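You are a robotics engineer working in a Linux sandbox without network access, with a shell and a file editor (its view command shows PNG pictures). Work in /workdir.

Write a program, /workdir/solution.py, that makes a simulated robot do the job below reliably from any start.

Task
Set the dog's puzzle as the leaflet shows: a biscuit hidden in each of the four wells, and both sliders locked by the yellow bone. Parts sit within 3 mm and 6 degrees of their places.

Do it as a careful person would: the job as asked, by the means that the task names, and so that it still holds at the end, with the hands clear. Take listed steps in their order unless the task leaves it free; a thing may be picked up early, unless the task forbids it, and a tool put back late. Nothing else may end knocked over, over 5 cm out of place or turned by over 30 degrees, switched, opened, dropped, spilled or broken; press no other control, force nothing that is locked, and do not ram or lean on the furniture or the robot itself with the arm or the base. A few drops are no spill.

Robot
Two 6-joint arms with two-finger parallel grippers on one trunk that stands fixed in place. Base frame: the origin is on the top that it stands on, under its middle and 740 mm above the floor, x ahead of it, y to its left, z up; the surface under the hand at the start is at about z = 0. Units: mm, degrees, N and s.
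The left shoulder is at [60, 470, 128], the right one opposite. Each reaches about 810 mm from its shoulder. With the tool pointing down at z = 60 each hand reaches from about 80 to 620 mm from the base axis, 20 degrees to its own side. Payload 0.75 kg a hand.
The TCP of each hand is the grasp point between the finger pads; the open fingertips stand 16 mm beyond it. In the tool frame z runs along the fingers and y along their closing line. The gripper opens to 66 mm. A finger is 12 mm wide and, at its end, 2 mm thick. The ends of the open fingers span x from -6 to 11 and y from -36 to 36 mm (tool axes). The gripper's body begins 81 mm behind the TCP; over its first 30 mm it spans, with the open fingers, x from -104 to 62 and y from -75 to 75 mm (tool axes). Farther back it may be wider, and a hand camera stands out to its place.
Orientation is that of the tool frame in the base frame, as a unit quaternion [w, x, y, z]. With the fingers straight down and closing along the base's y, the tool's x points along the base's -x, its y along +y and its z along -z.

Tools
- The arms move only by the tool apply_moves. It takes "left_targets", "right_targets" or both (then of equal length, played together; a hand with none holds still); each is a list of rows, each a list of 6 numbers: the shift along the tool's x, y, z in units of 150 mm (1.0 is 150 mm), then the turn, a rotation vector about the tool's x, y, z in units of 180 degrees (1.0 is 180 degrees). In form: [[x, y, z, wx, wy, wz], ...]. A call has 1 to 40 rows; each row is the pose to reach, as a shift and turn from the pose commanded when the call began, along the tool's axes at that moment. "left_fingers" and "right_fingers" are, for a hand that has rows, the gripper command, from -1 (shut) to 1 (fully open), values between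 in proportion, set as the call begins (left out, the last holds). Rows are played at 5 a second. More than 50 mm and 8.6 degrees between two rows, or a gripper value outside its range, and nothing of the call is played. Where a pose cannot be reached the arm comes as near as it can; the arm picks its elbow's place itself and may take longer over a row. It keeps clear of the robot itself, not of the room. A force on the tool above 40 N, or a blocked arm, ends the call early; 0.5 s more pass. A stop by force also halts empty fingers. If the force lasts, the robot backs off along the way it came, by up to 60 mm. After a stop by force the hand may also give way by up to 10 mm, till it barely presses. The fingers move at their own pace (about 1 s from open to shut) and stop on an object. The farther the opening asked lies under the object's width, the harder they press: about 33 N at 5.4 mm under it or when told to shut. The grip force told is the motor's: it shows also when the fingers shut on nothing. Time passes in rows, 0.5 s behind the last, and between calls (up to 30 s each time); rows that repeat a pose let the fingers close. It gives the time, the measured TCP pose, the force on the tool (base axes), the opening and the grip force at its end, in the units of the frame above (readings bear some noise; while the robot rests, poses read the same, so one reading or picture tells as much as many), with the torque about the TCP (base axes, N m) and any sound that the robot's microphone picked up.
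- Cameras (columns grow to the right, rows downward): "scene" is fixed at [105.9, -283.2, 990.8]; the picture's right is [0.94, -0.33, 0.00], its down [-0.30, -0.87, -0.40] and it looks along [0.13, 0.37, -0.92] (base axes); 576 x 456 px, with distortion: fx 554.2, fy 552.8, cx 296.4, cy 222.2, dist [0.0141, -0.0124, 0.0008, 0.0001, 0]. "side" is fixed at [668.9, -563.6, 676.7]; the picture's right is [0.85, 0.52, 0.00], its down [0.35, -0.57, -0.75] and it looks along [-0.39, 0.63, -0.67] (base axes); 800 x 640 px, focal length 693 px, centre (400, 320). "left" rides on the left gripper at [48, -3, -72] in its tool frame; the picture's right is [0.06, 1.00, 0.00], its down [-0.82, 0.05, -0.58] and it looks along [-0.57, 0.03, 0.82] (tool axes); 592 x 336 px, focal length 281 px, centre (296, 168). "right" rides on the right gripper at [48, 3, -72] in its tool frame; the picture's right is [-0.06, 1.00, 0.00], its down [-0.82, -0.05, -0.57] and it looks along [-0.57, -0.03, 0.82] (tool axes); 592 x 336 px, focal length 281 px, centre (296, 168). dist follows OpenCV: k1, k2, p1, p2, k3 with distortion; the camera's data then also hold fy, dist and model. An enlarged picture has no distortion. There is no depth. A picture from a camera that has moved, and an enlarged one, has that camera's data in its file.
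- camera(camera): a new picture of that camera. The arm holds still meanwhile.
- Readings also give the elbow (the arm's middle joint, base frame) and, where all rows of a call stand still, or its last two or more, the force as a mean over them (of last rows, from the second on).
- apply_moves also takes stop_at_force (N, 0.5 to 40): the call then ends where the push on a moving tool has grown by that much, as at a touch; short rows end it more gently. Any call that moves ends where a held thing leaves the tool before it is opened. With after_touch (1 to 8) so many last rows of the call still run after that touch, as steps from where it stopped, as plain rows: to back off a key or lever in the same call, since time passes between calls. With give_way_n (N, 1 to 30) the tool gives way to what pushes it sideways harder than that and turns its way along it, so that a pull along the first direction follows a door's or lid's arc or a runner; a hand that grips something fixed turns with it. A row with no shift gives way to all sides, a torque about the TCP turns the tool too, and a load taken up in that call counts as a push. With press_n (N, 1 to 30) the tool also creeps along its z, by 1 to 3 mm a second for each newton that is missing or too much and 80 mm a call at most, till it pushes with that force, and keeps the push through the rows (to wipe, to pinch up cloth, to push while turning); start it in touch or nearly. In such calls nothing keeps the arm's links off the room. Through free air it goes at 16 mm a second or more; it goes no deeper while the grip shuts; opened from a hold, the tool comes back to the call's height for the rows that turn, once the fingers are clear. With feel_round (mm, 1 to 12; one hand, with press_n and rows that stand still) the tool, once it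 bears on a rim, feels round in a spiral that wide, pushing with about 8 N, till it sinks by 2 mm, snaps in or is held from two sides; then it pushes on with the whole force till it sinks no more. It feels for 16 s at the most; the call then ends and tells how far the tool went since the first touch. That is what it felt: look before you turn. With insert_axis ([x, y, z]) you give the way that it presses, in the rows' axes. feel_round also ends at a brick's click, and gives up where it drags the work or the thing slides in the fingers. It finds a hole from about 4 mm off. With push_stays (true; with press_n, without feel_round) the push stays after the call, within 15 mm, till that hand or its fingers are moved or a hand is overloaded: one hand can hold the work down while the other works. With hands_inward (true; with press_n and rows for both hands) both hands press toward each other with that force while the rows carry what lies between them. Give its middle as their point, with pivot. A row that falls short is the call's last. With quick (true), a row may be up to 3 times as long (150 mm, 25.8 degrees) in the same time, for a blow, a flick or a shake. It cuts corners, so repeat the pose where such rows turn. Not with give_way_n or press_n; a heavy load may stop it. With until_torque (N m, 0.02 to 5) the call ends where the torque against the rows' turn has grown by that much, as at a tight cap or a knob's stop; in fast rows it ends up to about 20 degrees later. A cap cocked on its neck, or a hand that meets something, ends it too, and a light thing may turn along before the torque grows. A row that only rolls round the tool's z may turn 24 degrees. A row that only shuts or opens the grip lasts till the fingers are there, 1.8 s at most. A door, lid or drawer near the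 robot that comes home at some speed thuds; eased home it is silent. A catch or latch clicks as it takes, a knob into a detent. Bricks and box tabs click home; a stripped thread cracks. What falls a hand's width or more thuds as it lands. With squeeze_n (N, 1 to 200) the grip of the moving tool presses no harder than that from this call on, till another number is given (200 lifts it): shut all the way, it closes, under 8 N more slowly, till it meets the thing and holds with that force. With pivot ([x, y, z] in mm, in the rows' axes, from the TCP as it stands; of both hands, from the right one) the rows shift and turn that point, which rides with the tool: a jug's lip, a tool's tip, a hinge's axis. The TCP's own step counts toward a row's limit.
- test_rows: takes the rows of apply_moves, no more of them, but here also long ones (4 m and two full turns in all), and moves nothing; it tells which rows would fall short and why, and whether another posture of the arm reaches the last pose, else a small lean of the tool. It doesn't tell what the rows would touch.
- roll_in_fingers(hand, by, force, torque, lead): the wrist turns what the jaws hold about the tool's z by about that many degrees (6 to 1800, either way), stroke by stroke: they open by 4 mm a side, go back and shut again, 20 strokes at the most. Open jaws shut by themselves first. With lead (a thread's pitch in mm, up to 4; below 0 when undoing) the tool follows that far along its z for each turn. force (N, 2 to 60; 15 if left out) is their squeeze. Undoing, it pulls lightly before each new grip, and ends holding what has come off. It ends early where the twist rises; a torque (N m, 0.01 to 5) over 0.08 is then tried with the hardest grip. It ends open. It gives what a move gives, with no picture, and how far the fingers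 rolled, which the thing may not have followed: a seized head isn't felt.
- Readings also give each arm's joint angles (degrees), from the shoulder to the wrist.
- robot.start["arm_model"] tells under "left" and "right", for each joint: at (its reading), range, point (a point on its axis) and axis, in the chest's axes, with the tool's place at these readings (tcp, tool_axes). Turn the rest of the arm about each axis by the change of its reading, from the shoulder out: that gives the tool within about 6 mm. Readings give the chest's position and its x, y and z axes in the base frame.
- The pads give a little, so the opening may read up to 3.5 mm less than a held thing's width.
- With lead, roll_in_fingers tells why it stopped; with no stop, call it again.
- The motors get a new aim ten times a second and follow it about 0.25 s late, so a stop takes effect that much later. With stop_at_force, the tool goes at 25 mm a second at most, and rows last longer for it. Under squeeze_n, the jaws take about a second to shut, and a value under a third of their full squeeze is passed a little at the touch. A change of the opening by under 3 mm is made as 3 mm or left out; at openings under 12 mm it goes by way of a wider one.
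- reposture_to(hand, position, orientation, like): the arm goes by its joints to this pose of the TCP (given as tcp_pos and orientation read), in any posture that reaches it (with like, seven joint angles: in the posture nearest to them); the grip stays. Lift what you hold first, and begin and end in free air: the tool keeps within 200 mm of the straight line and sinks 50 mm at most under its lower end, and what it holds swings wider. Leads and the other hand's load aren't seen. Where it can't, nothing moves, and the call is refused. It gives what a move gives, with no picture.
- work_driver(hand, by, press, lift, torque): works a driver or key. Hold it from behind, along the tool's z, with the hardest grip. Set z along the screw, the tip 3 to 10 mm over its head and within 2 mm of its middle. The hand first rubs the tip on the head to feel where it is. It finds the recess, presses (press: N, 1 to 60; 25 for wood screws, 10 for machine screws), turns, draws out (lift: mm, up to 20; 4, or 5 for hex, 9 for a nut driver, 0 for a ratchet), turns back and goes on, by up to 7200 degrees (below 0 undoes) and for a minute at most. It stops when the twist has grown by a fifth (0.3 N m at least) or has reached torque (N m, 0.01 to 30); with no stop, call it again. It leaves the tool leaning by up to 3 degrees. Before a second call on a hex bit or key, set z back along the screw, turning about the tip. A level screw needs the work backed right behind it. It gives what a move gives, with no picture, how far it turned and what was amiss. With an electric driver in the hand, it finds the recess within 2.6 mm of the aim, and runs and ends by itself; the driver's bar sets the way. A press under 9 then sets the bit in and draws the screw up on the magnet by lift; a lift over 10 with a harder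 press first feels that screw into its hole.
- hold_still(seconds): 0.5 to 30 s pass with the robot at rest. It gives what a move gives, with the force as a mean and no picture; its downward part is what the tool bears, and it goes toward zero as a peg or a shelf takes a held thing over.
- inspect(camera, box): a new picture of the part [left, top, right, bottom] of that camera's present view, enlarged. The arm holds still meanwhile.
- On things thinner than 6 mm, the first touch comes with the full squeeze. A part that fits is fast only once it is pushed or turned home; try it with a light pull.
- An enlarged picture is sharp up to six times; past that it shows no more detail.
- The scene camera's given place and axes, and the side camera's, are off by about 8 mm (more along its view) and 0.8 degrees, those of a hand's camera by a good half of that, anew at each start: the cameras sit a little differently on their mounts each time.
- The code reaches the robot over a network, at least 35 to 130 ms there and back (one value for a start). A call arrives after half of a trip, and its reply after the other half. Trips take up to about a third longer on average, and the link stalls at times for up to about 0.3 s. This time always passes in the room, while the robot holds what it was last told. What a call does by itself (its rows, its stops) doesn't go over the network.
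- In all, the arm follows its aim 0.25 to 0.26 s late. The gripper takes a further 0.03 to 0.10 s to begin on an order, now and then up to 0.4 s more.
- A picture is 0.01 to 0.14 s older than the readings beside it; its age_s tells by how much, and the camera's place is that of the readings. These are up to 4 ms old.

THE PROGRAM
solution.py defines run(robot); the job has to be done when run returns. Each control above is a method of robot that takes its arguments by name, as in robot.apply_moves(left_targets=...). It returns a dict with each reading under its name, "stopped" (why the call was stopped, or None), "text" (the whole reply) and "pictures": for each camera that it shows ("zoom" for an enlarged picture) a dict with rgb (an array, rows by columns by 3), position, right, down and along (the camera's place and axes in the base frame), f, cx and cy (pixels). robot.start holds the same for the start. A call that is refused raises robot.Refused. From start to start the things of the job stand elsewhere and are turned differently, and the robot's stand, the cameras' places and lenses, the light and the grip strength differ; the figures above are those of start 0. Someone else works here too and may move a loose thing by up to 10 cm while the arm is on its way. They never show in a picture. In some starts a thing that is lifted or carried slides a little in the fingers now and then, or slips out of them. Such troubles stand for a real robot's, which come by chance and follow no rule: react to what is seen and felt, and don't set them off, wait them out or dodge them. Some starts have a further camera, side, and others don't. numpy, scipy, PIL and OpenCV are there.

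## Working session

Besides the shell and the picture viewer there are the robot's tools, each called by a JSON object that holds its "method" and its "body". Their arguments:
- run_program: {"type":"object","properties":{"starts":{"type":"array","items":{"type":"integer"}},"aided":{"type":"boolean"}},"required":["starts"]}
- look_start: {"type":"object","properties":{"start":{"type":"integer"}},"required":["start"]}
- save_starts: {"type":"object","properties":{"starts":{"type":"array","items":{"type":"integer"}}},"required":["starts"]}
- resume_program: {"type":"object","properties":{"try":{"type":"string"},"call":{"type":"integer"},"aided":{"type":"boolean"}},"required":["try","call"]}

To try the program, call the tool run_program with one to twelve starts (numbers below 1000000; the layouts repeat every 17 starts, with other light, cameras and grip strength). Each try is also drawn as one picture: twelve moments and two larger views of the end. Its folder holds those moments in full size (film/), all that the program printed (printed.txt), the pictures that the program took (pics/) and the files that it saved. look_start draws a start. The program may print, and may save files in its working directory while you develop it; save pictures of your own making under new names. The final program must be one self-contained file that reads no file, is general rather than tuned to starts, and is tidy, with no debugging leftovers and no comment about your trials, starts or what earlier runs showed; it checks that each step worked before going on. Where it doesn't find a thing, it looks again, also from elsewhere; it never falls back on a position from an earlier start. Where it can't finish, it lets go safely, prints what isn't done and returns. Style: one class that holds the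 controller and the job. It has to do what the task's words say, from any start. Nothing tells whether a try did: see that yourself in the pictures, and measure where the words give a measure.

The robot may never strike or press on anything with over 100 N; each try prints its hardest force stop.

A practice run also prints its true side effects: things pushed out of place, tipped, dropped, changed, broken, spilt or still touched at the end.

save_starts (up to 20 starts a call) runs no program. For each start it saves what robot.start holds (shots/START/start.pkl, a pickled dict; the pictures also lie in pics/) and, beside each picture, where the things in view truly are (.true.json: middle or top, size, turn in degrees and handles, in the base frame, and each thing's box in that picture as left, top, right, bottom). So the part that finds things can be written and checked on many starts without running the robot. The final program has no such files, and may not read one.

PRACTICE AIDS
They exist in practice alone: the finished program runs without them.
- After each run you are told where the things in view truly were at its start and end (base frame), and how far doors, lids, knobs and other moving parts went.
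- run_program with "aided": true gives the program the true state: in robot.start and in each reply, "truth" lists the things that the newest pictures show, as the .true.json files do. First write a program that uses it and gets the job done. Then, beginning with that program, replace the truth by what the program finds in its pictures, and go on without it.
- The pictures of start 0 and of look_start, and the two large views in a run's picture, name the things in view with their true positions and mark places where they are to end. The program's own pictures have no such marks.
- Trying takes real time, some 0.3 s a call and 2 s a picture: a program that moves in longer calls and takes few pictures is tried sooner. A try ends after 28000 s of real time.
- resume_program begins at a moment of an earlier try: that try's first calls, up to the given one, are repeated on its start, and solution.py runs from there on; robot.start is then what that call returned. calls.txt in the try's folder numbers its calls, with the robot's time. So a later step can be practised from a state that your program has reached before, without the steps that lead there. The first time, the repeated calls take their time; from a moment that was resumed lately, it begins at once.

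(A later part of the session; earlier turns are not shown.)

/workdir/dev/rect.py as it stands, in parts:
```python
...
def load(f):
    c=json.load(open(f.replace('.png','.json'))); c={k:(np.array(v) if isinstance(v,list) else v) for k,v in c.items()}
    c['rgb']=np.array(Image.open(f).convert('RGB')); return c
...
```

View /workdir/pics/m.png

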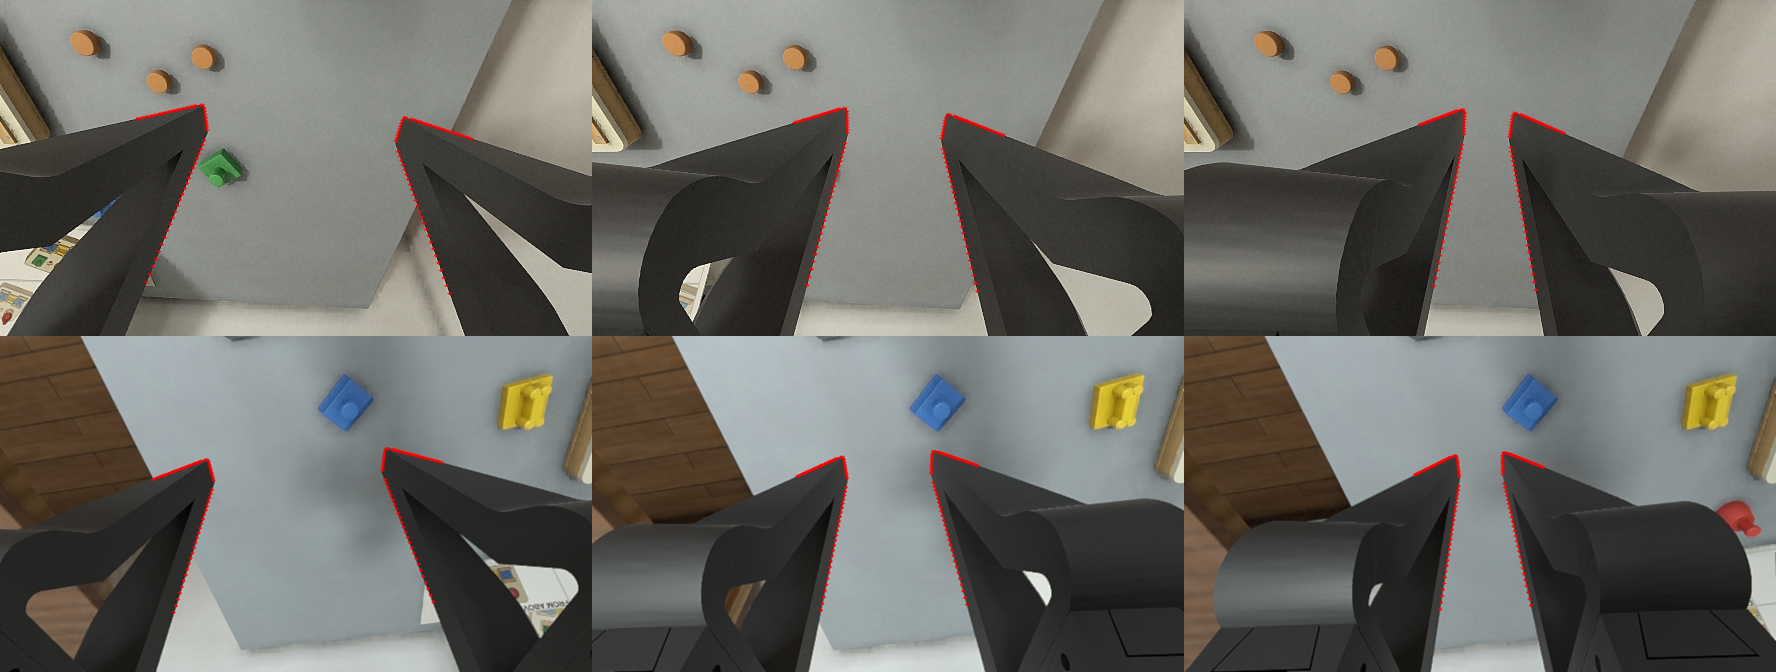

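```bash
mkdir -p /workdir/src; cd /workdir; cat > src/a_geometry.py <<'E'
"""Sets the dog's puzzle: four biscuits, two sliders, the bone and both covers.

Poses are 4 x 4 matrices, lengths are in mm and angles in radians.
"""
from types import SimpleNamespace as Record

import cv2
import numpy as np

DEG = np.pi / 180
X, Y, Z = np.eye(3)


# ---------------------------------------------------------------- poses

def rotation(vector):
    return cv2.Rodrigues(np.asarray(vector, float))[0]


def rotation_vector(matrix):
    skew = np.array([matrix[2, 1] - matrix[1, 2], matrix[0, 2] - matrix[2, 0], matrix[1, 0] - matrix[0, 1]]) / 2
    sine, cosine = np.linalg.norm(skew), (matrix[0, 0] + matrix[1, 1] + matrix[2, 2] - 1) / 2
    if sine < 1e-4:
        return skew if cosine > 0 else cv2.Rodrigues(np.array(matrix[:3, :3]))[0].ravel()
    return skew * np.arctan2(sine, cosine) / sine


def pose(shift=(0, 0, 0), turn=(0, 0, 0)):
    result = np.eye(4)
    result[:3, :3], result[:3, 3] = rotation(turn), shift
    return result


def pose_of_axes(position, axes):
    u, _, v = np.linalg.svd(np.array(axes, float).T)
    result = pose(position)
    result[:3, :3] = u @ v
    return result


def pose_of_quaternion(position, quaternion):
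    vector = np.array(quaternion[1:], float)
    sine = max(np.linalg.norm(vector), 1e-9)
    return pose(position, vector / sine * 2 * np.arctan2(sine, quaternion[0]))


def inverse(frame):
    result = np.eye(4)
    result[:3, :3] = frame[:3, :3].T
    result[:3, 3] = -frame[:3, 3] @ frame[:3, :3]
    return result


def difference(start, end):
    """Shift and turn from one pose to another, in the axes of the first."""
    step = inverse(start) @ end
    return np.r_[step[:3, 3], rotation_vector(step)]


def blend(start, end, share):
    step = difference(start, end) * share
    return start @ pose(step[:3], step[3:])


def transform(frame, points):
    return np.asarray(points, float) @ frame[:3, :3].T + frame[:3, 3]


def raised(frame, height):
    return pose(Z * height) @ frame


def heading(frame):
    return np.arctan2(frame[1, 0] - frame[0, 1], frame[0, 0] + frame[1, 1])


def tilt(frame):
    return np.arccos(np.clip(frame[2, 2], -1, 1))


def levelled(frame, height=0.0):
    return pose((frame[0, 3], frame[1, 3], height), Z * heading(frame))


def wrapped(angle, period=2 * np.pi):
    return (angle + period / 2) % period - period / 2


def unit(vectors):
    return vectors / np.maximum(np.linalg.norm(vectors, axis=-1, keepdims=True), 1e-9)


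def grid(*axes):
    return np.stack(np.meshgrid(*axes, indexing='ij'), -1).reshape(-1, len(axes)).astype(float)


E
cat > src/b_shapes.py <<'E'
# ---------------------------------------------------------------- shapes
# The board's x runs along its channel, its y from the channel toward the paw print.

RAIL_TOP, BOARD_TOP, FLOOR, WELL_FLOOR = 42.0, 37.0, 29.0, 9.0
CHANNEL_Y, CHANNEL_END, SLIDER_X = -40.0, 82.5, 55.5
ROUND_AT, SQUARE_AT = (-52.0, 46.0), (52.0, 46.0)
WELLS = ((-SLIDER_X, CHANNEL_Y), (SLIDER_X, CHANNEL_Y), ROUND_AT, SQUARE_AT)
WELL_RADIUS = 17.0
FINGERTIP = 16.0


def board_height(x, y):
    """Height of the bare board over points of its own frame; 0 beside it."""
    along, across = abs(x), abs(y - CHANNEL_Y)
    height = BOARD_TOP * (np.hypot(np.maximum(along - 88.5, 0), np.maximum(abs(y) - 75.5, 0)) < 16.5)
    height[(along < CHANNEL_END) & (across < 26)] = FLOOR
    height[np.hypot(x - ROUND_AT[0], y - ROUND_AT[1]) < 26] = FLOOR
    height[np.maximum(abs(x - SQUARE_AT[0]), abs(y - SQUARE_AT[1])) < 24] = FLOOR
    height[np.minimum(np.hypot(along - SLIDER_X, across),
                      np.hypot(along - SQUARE_AT[0], y - SQUARE_AT[1])) < WELL_RADIUS] = WELL_FLOOR
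    height[(along > 29.2) & (along < 89.8) & (across > 20.3) & (across < 35.7)] = RAIL_TOP
    return height


def line_edge(start, end, bright, spacing=3.0, polar=1):
    """Rows of point, tangent, way to the brighter side, and whether that side is sure."""
    start, end = np.array(start, float), np.array(end, float)
    count = max(2, int(np.linalg.norm(end - start) / spacing))
    share = 0.04 + 0.92 * (np.arange(count)[:, None] + 0.5) / count
    return np.c_[start + (end - start) * share, np.tile(np.r_[unit(end - start), bright, polar], (count, 1))]


def oval_edge(centre, a, b, count, outward=1, polar=1, first=0.0, span=2 * np.pi):
    angle = first + span * (np.arange(count) + 0.5) / count
    cos, sin, zero = np.cos(angle), np.sin(angle), np.zeros(count)
    return np.c_[np.c_[a * cos, b * sin, zero] + centre, unit(np.c_[-a * sin, b * cos, zero]),
                 outward * unit(np.c_[b * cos, a * sin, zero]), zero + polar]


def board_edges():
    top, paw, rail = BOARD_TOP, BOARD_TOP + 0.4, RAIL_TOP - 0.2
    sx, sy = SQUARE_AT
    edges = [oval_edge((*ROUND_AT, top), 25.9, 25.9, 60), oval_edge((0, 40.2, paw), 7.5, 6.6, 18)]
    edges += [oval_edge((*well, FLOOR), WELL_RADIUS, WELL_RADIUS, 36) for well in WELLS]
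    for s in (1, -1):
        edges += [line_edge((-88.5, 92 * s, top), (88.5, 92 * s, top), -s * Y, 4),
                  line_edge((105 * s, -75.5, top), (105 * s, 75.5, top), -s * X, 4),
                  line_edge((-29, CHANNEL_Y + 26 * s, top), (29, CHANNEL_Y + 26 * s, top), s * Y, 2),
                  line_edge((CHANNEL_END * s, -60, top), (CHANNEL_END * s, -20, top), s * X),
                  line_edge((sx - 24, sy + 24 * s, top), (sx + 24, sy + 24 * s, top), s * Y, 2.5),
                  line_edge((sx + 24 * s, sy - 24, top), (sx + 24 * s, sy + 24, top), s * X, 2.5),
                  oval_edge((11.05 * s, 47.7, paw), 3, 3.85, 10), oval_edge((3.95 * s, 55.25, paw), 3, 3.85, 10)]
        for t in (1, -1):
            inner, outer = CHANNEL_Y + 20.2 * t, CHANNEL_Y + 35.8 * t
            edges += [oval_edge((88.5 * s, 75.5 * t, top), 16.5, 16.5, 5, -1, 1, np.arctan2(t, s) - np.pi / 4, np.pi / 2),
                      line_edge((29.2 * s, inner, rail), (89.8 * s, inner, rail), t * Y, 4, 0),
                      line_edge((29.2 * s, outer, rail), (89.8 * s, outer, rail), t * Y, 4, 0),
                      line_edge((29.2 * s, inner, rail), (29.2 * s, outer, rail), -s * X, 4, 0),
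                      line_edge((89.8 * s, inner, rail), (89.8 * s, outer, rail), s * X, 4, 0)]
            edges += [oval_edge((x * s, CHANNEL_Y + 31 * t, RAIL_TOP + 0.3), 2.85, 2.85, 8, 1, 0) for x in (38, 81)]
    return np.vstack(edges)


def finger_edges(opening):
    """The outline of both fingers as the hand's camera sees it, in the tool frame."""
    edges = []
    for s in (1, -1):
        near, far = np.array([6, s * opening / 2, FINGERTIP]), np.array([-3.95, s * opening / 2, FINGERTIP])
        back = near + 1.6 * s * Y
        edges += [line_edge(near, far, -s * Y, 1), line_edge(near, back, X + Z, 1),
                  line_edge(back, back + 22 * np.array([0.192, 0.463 * s, -1]), X + s * Y, 1),
                  line_edge(far, far + 50 * np.array([-0.36, 0.1 * s, -1]), -s * Y, 2)]
    return np.vstack(edges)


def finger_solid(opening, side):
    """Corners of a hull round one finger, in the tool frame."""
    corners = [(6 + 0.192 * h, y, FINGERTIP - h) for h in (0, 66) for y in (0.1 * h, 1.6 + 0.463 * h)]
    corners += [(-4 - 0.36 * h, y, FINGERTIP - h) for h in (0, 66) for y in (0.1 * h, 1.6 + 0.463 * h)]
    return (np.array(corners) + Y * opening / 2) * (1, side, 1)


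def block(half_x, half_y, low, high, bevel):
    corners = grid((1, -1), (1, -1), (1, -1))[:, None]
    ways = np.array([X, Y, Z, unit(X + Y), unit(X + Z), unit(Y + Z)])
    half = np.array([half_x, half_y, (high - low) / 2])
    return (corners * (half - bevel + bevel * ways)).reshape(-1, 3) + Z * (low + high) / 2


def turned(profile, x=0.0, y=0.0, count=36):
    angle = np.arange(count) * 2 * np.pi / count
    return np.vstack([np.c_[x + r * np.cos(angle), y + r * np.sin(angle), np.full(count, z)] for r, z in profile])


def knob(foot):
    head = ((8.7, 14.6), (10, 15.1), (10.5, 16.4), (10.5, 20.2), (10, 21.4), (8.7, 21.9))
    return [turned(((9, foot), (9, foot + 16)), count=24), turned([(r, foot + z) for r, z in head], count=24)]


def bone_solids():
    posts = [turned(((6.2, 14), (6.2, 32), (4.1, 34)), x, y, 16) for x, y in grid((19, -19), (5.25, -5.25))]
    return [block(28, 25, 0, 14, 1.3), block(16, 6, 14, 34, 2.2)] + posts


# solids: convex pieces; period: the turn that looks the same (0: any); tips: height of the fingertips in the grip.
KINDS = {
    'biscuit': Record(solids=[turned(((11.6, 0), (12.8, 1.3), (13.35, 5.5), (13.35, 9.8), (12.8, 14), (11.6, 15.3)))],
                      height=16, radius=13.5, period=0, tips=7.5, thickness=26, hue=(12, 34)),
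    'slider': Record(solids=[block(26, 25, 0, 6.9, 1), block(26, 17.9, 6.9, 12.9, 1)] + knob(13),
                     height=35, radius=36, period=np.pi, tips=18, thickness=19, hue=(195, 240)),
    'bone': Record(solids=bone_solids(), height=34, radius=37.5, period=np.pi, tips=19, thickness=12, hue=(39, 62)),
    'round cover': Record(solids=[turned(((25, 0), (25, 11.7), (16.2, 29.8)), count=48)] + knob(29.8),
                          height=52, radius=25, period=0, tips=35, thickness=19, hue=(-14, 11)),
    'square cover': Record(solids=[block(23, 23, 0, 17.9, 1.2)] + knob(17.9),
                           height=40, radius=32.5, period=np.pi / 2, tips=23, thickness=19, hue=(90, 155)),
}
BOARD_EDGES = board_edges()


E
cat > dev/colors.py <<'E'
import pickle, json, glob, numpy as np, cv2, collections
S=collections.defaultdict(list)
for i in range(17):
    s=pickle.load(open(f'shots/{i}/start.pkl','rb'))
    for cam,p in s['pictures'].items():
        rgb=p['rgb'].astype(np.float32); hsv=cv2.cvtColor(rgb/255,cv2.COLOR_RGB2HSV)
        m=(hsv[...,1]<.25)&(hsv[...,2]>.3)&(hsv[...,2]<.75); tb=np.median(rgb[m],0); S['table '+cam].append([*tb,tb[0]/tb[1],tb[2]/tb[1]])
        wb=rgb*(tb.mean()/tb); hsv=cv2.cvtColor(wb/255,cv2.COLOR_RGB2HSV); h=np.where(hsv[...,0]>300,hsv[...,0]-360,hsv[...,0])
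        for t in json.load(open(f'shots/{i}/pics/000_{cam}.true.json'))['things']:
            l,u,r,b=t['box']; sl=np.s_[u:b,l:r]
            if t['name']=='leaflet': continue
            if 'board' in t['name']:
                v=hsv[sl][...,2]; k=v>np.percentile(v,80)
                if k.sum()>500: S['cream'].append([np.median(h[sl][k]),np.median(hsv[sl][k,1]),np.median(v[k])*255,np.median(v[k])*255/tb.mean()])
            k=(hsv[sl][...,1]>.42)&(hsv[sl][...,2]>.2)
            if k.mean()>(.4 if 'board' not in t['name'] else .1): S[t['name']].append([*np.percentile(h[sl][k],[10,50,90]),np.median(hsv[sl][k,1]),np.median(hsv[sl][k,2])*255/tb.mean()])
np.set_printoptions(precision=2,suppress=True,linewidth=200)
for k,v in S.items(): print(k,len(v),'min',np.min(v,0),'med',np.median(v,0),'max',np.max(v,0))
E
python3 dev/colors.py
```

```text
Traceback (most recent call last):
  File "/workdir/dev/colors.py", line 10, in <module>
    l,u,r,b=t['box']; sl=np.s_[u:b,l:r]
            ~^^^^^^^
KeyError: 'box'
```

```bash
cd /workdir && ls -la . dev src runs && cat src/a_geometry.py && cat src/b_shapes.py
```

```text
.:
total 48
drwxr-xr-x  8 agent agent 4096 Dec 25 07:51 .
drwxr-xr-x 22 root  root  4096 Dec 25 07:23 ..
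drwxr-xr-x  2 agent agent 4096 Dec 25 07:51 dev
-rw-r--r--  1 agent agent  407 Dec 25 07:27 mont.py
drwxr-xr-x  2 agent agent 4096 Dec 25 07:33 pics
drwxr-xr-x 13 agent agent 4096 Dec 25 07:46 runs
drwxr-xr-x 19 agent agent 4096 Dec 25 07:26 shots
-rw-r--r--  1 agent agent  754 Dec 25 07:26 show_starts.py
-rw-r--r--  1 agent agent 5227 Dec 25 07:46 solution.py
drwxr-xr-x  2 agent agent 4096 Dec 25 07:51 src
drwxr-xr-x  3 agent agent 4096 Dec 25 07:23 start0

dev:
total 76
drwxr-xr-x 2 agent agent 4096 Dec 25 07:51 .
drwxr-xr-x 8 agent agent 4096 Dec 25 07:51 ..
-rw-r--r-- 1 agent agent  979 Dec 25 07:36 an1.py
-rw-r--r-- 1 agent agent 1330 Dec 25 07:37 an2.py
-rw-r--r-- 1 agent agent 1896 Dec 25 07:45 an3.py
-rw-r--r-- 1 agent agent  791 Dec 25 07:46 an4.py
-rw-r--r-- 1 agent agent 3322 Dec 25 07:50 cams.pkl
-rw-r--r-- 1 agent agent 1371 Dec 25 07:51 colors.py
-rw-r--r-- 1 agent agent 2679 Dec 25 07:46 explib.py
-rw-r--r-- 1 agent agent 2888 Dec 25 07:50 fingfit.py
-rw-r--r-- 1 agent agent 4599 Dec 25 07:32 geom.pkl
-rw-r--r-- 1 agent agent 8770 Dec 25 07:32 geomfit.py
-rw-r--r-- 1 agent agent 1223 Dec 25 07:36 kin.py
-rw-r--r-- 1 agent agent 5424 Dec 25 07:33 partfit.py
-rw-r--r-- 1 agent agent 1069 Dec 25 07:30 rect.py

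runs:
total 52
drwxr-xr-x 13 agent agent 4096 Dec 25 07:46 .
drwxr-xr-x  8 agent agent 4096 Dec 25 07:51 ..
drwxr-xr-x  4 agent agent 4096 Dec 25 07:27 002_start12
drwxr-xr-x  4 agent agent 4096 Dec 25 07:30 003_start0
drwxr-xr-x  4 agent agent 4096 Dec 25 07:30 003_start15
drwxr-xr-x  4 agent agent 4096 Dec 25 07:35 004_start12
drwxr-xr-x  4 agent agent 4096 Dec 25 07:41 005_start12
drwxr-xr-x  4 agent agent 4096 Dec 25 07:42 005_start15
drwxr-xr-x  4 agent agent 4096 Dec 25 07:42 005_start3
drwxr-xr-x  4 agent agent 4096 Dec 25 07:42 005_start5
drwxr-xr-x  4 agent agent 4096 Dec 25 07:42 005_start8
drwxr-xr-x  4 agent agent 4096 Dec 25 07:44 006_start12
drwxr-xr-x  4 agent agent 4096 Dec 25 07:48 007_start12

src:
total 20
drwxr-xr-x 2 agent agent 4096 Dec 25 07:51 .
drwxr-xr-x 8 agent agent 4096 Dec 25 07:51 ..
-rw-r--r-- 1 agent agent 2560 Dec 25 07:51 a_geometry.py
-rw-r--r-- 1 agent agent 6735 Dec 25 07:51 b_shapes.py
"""Sets the dog's puzzle: four biscuits, two sliders, the bone and both covers.

Poses are 4 x 4 matrices, lengths are in mm and angles in radians.
"""
from types import SimpleNamespace as Record

import cv2
import numpy as np

DEG = np.pi / 180
X, Y, Z = np.eye(3)


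# ---------------------------------------------------------------- poses

def rotation(vector):
    return cv2.Rodrigues(np.asarray(vector, float))[0]


def rotation_vector(matrix):
    skew = np.array([matrix[2, 1] - matrix[1, 2], matrix[0, 2] - matrix[2, 0], matrix[1, 0] - matrix[0, 1]]) / 2
    sine, cosine = np.linalg.norm(skew), (matrix[0, 0] + matrix[1, 1] + matrix[2, 2] - 1) / 2
    if sine < 1e-4:
        return skew if cosine > 0 else cv2.Rodrigues(np.array(matrix[:3, :3]))[0].ravel()
    return skew * np.arctan2(sine, cosine) / sine


def pose(shift=(0, 0, 0), turn=(0, 0, 0)):
    result = np.eye(4)
    result[:3, :3], result[:3, 3] = rotation(turn), shift
    return result


def pose_of_axes(position, axes):
    u, _, v = np.linalg.svd(np.array(axes, float).T)
    result = pose(position)
    result[:3, :3] = u @ v
    return result


def pose_of_quaternion(position, quaternion):
    vector = np.array(quaternion[1:], float)
    sine = max(np.linalg.norm(vector), 1e-9)
    return pose(position, vector / sine * 2 * np.arctan2(sine, quaternion[0]))


def inverse(frame):
    result = np.eye(4)
    result[:3, :3] = frame[:3, :3].T
    result[:3, 3] = -frame[:3, 3] @ frame[:3, :3]
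    return result


def difference(start, end):
    """Shift and turn from one pose to another, in the axes of the first."""
    step = inverse(start) @ end
    return np.r_[step[:3, 3], rotation_vector(step)]


def blend(start, end, share):
    step = difference(start, end) * share
    return start @ pose(step[:3], step[3:])


def transform(frame, points):
    return np.asarray(points, float) @ frame[:3, :3].T + frame[:3, 3]


def raised(frame, height):
    return pose(Z * height) @ frame


def heading(frame):
    return np.arctan2(frame[1, 0] - frame[0, 1], frame[0, 0] + frame[1, 1])


def tilt(frame):
    return np.arccos(np.clip(frame[2, 2], -1, 1))


def levelled(frame, height=0.0):
    return pose((frame[0, 3], frame[1, 3], height), Z * heading(frame))


def wrapped(angle, period=2 * np.pi):
    return (angle + period / 2) % period - period / 2


def unit(vectors):
    return vectors / np.maximum(np.linalg.norm(vectors, axis=-1, keepdims=True), 1e-9)


def grid(*axes):
    return np.stack(np.meshgrid(*axes, indexing='ij'), -1).reshape(-1, len(axes)).astype(float)


# ---------------------------------------------------------------- shapes
# The board's x runs along its channel, its y from the channel toward the paw print.

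RAIL_TOP, BOARD_TOP, FLOOR, WELL_FLOOR = 42.0, 37.0, 29.0, 9.0
CHANNEL_Y, CHANNEL_END, SLIDER_X = -40.0, 82.5, 55.5
ROUND_AT, SQUARE_AT = (-52.0, 46.0), (52.0, 46.0)
WELLS = ((-SLIDER_X, CHANNEL_Y), (SLIDER_X, CHANNEL_Y), ROUND_AT, SQUARE_AT)
WELL_RADIUS = 17.0
FINGERTIP = 16.0


def board_height(x, y):
    """Height of the bare board over points of its own frame; 0 beside it."""
    along, across = abs(x), abs(y - CHANNEL_Y)
    height = BOARD_TOP * (np.hypot(np.maximum(along - 88.5, 0), np.maximum(abs(y) - 75.5, 0)) < 16.5)
    height[(along < CHANNEL_END) & (across < 26)] = FLOOR
    height[np.hypot(x - ROUND_AT[0], y - ROUND_AT[1]) < 26] = FLOOR
    height[np.maximum(abs(x - SQUARE_AT[0]), abs(y - SQUARE_AT[1])) < 24] = FLOOR
    height[np.minimum(np.hypot(along - SLIDER_X, across),
                      np.hypot(along - SQUARE_AT[0], y - SQUARE_AT[1])) < WELL_RADIUS] = WELL_FLOOR
    height[(along > 29.2) & (along < 89.8) & (across > 20.3) & (across < 35.7)] = RAIL_TOP
    return height


def line_edge(start, end, bright, spacing=3.0, polar=1):
    """Rows of point, tangent, way to the brighter side, and whether that side is sure."""
    start, end = np.array(start, float), np.array(end, float)
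    count = max(2, int(np.linalg.norm(end - start) / spacing))
    share = 0.04 + 0.92 * (np.arange(count)[:, None] + 0.5) / count
    return np.c_[start + (end - start) * share, np.tile(np.r_[unit(end - start), bright, polar], (count, 1))]


def oval_edge(centre, a, b, count, outward=1, polar=1, first=0.0, span=2 * np.pi):
    angle = first + span * (np.arange(count) + 0.5) / count
    cos, sin, zero = np.cos(angle), np.sin(angle), np.zeros(count)
    return np.c_[np.c_[a * cos, b * sin, zero] + centre, unit(np.c_[-a * sin, b * cos, zero]),
                 outward * unit(np.c_[b * cos, a * sin, zero]), zero + polar]


def board_edges():
    top, paw, rail = BOARD_TOP, BOARD_TOP + 0.4, RAIL_TOP - 0.2
    sx, sy = SQUARE_AT
    edges = [oval_edge((*ROUND_AT, top), 25.9, 25.9, 60), oval_edge((0, 40.2, paw), 7.5, 6.6, 18)]
    edges += [oval_edge((*well, FLOOR), WELL_RADIUS, WELL_RADIUS, 36) for well in WELLS]
    for s in (1, -1):
        edges += [line_edge((-88.5, 92 * s, top), (88.5, 92 * s, top), -s * Y, 4),
                  line_edge((105 * s, -75.5, top), (105 * s, 75.5, top), -s * X, 4),
                  line_edge((-29, CHANNEL_Y + 26 * s, top), (29, CHANNEL_Y + 26 * s, top), s * Y, 2),
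                  line_edge((CHANNEL_END * s, -60, top), (CHANNEL_END * s, -20, top), s * X),
                  line_edge((sx - 24, sy + 24 * s, top), (sx + 24, sy + 24 * s, top), s * Y, 2.5),
                  line_edge((sx + 24 * s, sy - 24, top), (sx + 24 * s, sy + 24, top), s * X, 2.5),
                  oval_edge((11.05 * s, 47.7, paw), 3, 3.85, 10), oval_edge((3.95 * s, 55.25, paw), 3, 3.85, 10)]
        for t in (1, -1):
            inner, outer = CHANNEL_Y + 20.2 * t, CHANNEL_Y + 35.8 * t
            edges += [oval_edge((88.5 * s, 75.5 * t, top), 16.5, 16.5, 5, -1, 1, np.arctan2(t, s) - np.pi / 4, np.pi / 2),
                      line_edge((29.2 * s, inner, rail), (89.8 * s, inner, rail), t * Y, 4, 0),
                      line_edge((29.2 * s, outer, rail), (89.8 * s, outer, rail), t * Y, 4, 0),
                      line_edge((29.2 * s, inner, rail), (29.2 * s, outer, rail), -s * X, 4, 0),
                      line_edge((89.8 * s, inner, rail), (89.8 * s, outer, rail), s * X, 4, 0)]
            edges += [oval_edge((x * s, CHANNEL_Y + 31 * t, RAIL_TOP + 0.3), 2.85, 2.85, 8, 1, 0) for x in (38, 81)]
    return np.vstack(edges)


def finger_edges(opening):
    """The outline of both fingers as the hand's camera sees it, in the tool frame."""
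    edges = []
    for s in (1, -1):
        near, far = np.array([6, s * opening / 2, FINGERTIP]), np.array([-3.95, s * opening / 2, FINGERTIP])
        back = near + 1.6 * s * Y
        edges += [line_edge(near, far, -s * Y, 1), line_edge(near, back, X + Z, 1),
                  line_edge(back, back + 22 * np.array([0.192, 0.463 * s, -1]), X + s * Y, 1),
                  line_edge(far, far + 50 * np.array([-0.36, 0.1 * s, -1]), -s * Y, 2)]
    return np.vstack(edges)


def finger_solid(opening, side):
    """Corners of a hull round one finger, in the tool frame."""
    corners = [(6 + 0.192 * h, y, FINGERTIP - h) for h in (0, 66) for y in (0.1 * h, 1.6 + 0.463 * h)]
    corners += [(-4 - 0.36 * h, y, FINGERTIP - h) for h in (0, 66) for y in (0.1 * h, 1.6 + 0.463 * h)]
    return (np.array(corners) + Y * opening / 2) * (1, side, 1)


def block(half_x, half_y, low, high, bevel):
    corners = grid((1, -1), (1, -1), (1, -1))[:, None]
    ways = np.array([X, Y, Z, unit(X + Y), unit(X + Z), unit(Y + Z)])
    half = np.array([half_x, half_y, (high - low) / 2])
    return (corners * (half - bevel + bevel * ways)).reshape(-1, 3) + Z * (low + high) / 2


def turned(profile, x=0.0, y=0.0, count=36):
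    angle = np.arange(count) * 2 * np.pi / count
    return np.vstack([np.c_[x + r * np.cos(angle), y + r * np.sin(angle), np.full(count, z)] for r, z in profile])


def knob(foot):
    head = ((8.7, 14.6), (10, 15.1), (10.5, 16.4), (10.5, 20.2), (10, 21.4), (8.7, 21.9))
    return [turned(((9, foot), (9, foot + 16)), count=24), turned([(r, foot + z) for r, z in head], count=24)]


def bone_solids():
    posts = [turned(((6.2, 14), (6.2, 32), (4.1, 34)), x, y, 16) for x, y in grid((19, -19), (5.25, -5.25))]
    return [block(28, 25, 0, 14, 1.3), block(16, 6, 14, 34, 2.2)] + posts


# solids: convex pieces; period: the turn that looks the same (0: any); tips: height of the fingertips in the grip.
KINDS = {
    'biscuit': Record(solids=[turned(((11.6, 0), (12.8, 1.3), (13.35, 5.5), (13.35, 9.8), (12.8, 14), (11.6, 15.3)))],
                      height=16, radius=13.5, period=0, tips=7.5, thickness=26, hue=(12, 34)),
    'slider': Record(solids=[block(26, 25, 0, 6.9, 1), block(26, 17.9, 6.9, 12.9, 1)] + knob(13),
                     height=35, radius=36, period=np.pi, tips=18, thickness=19, hue=(195, 240)),
    'bone': Record(solids=bone_solids(), height=34, radius=37.5, period=np.pi, tips=19, thickness=12, hue=(39, 62)),
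    'round cover': Record(solids=[turned(((25, 0), (25, 11.7), (16.2, 29.8)), count=48)] + knob(29.8),
                          height=52, radius=25, period=0, tips=35, thickness=19, hue=(-14, 11)),
    'square cover': Record(solids=[block(23, 23, 0, 17.9, 1.2)] + knob(17.9),
                           height=40, radius=32.5, period=np.pi / 2, tips=23, thickness=19, hue=(90, 155)),
}
BOARD_EDGES = board_edges()
```

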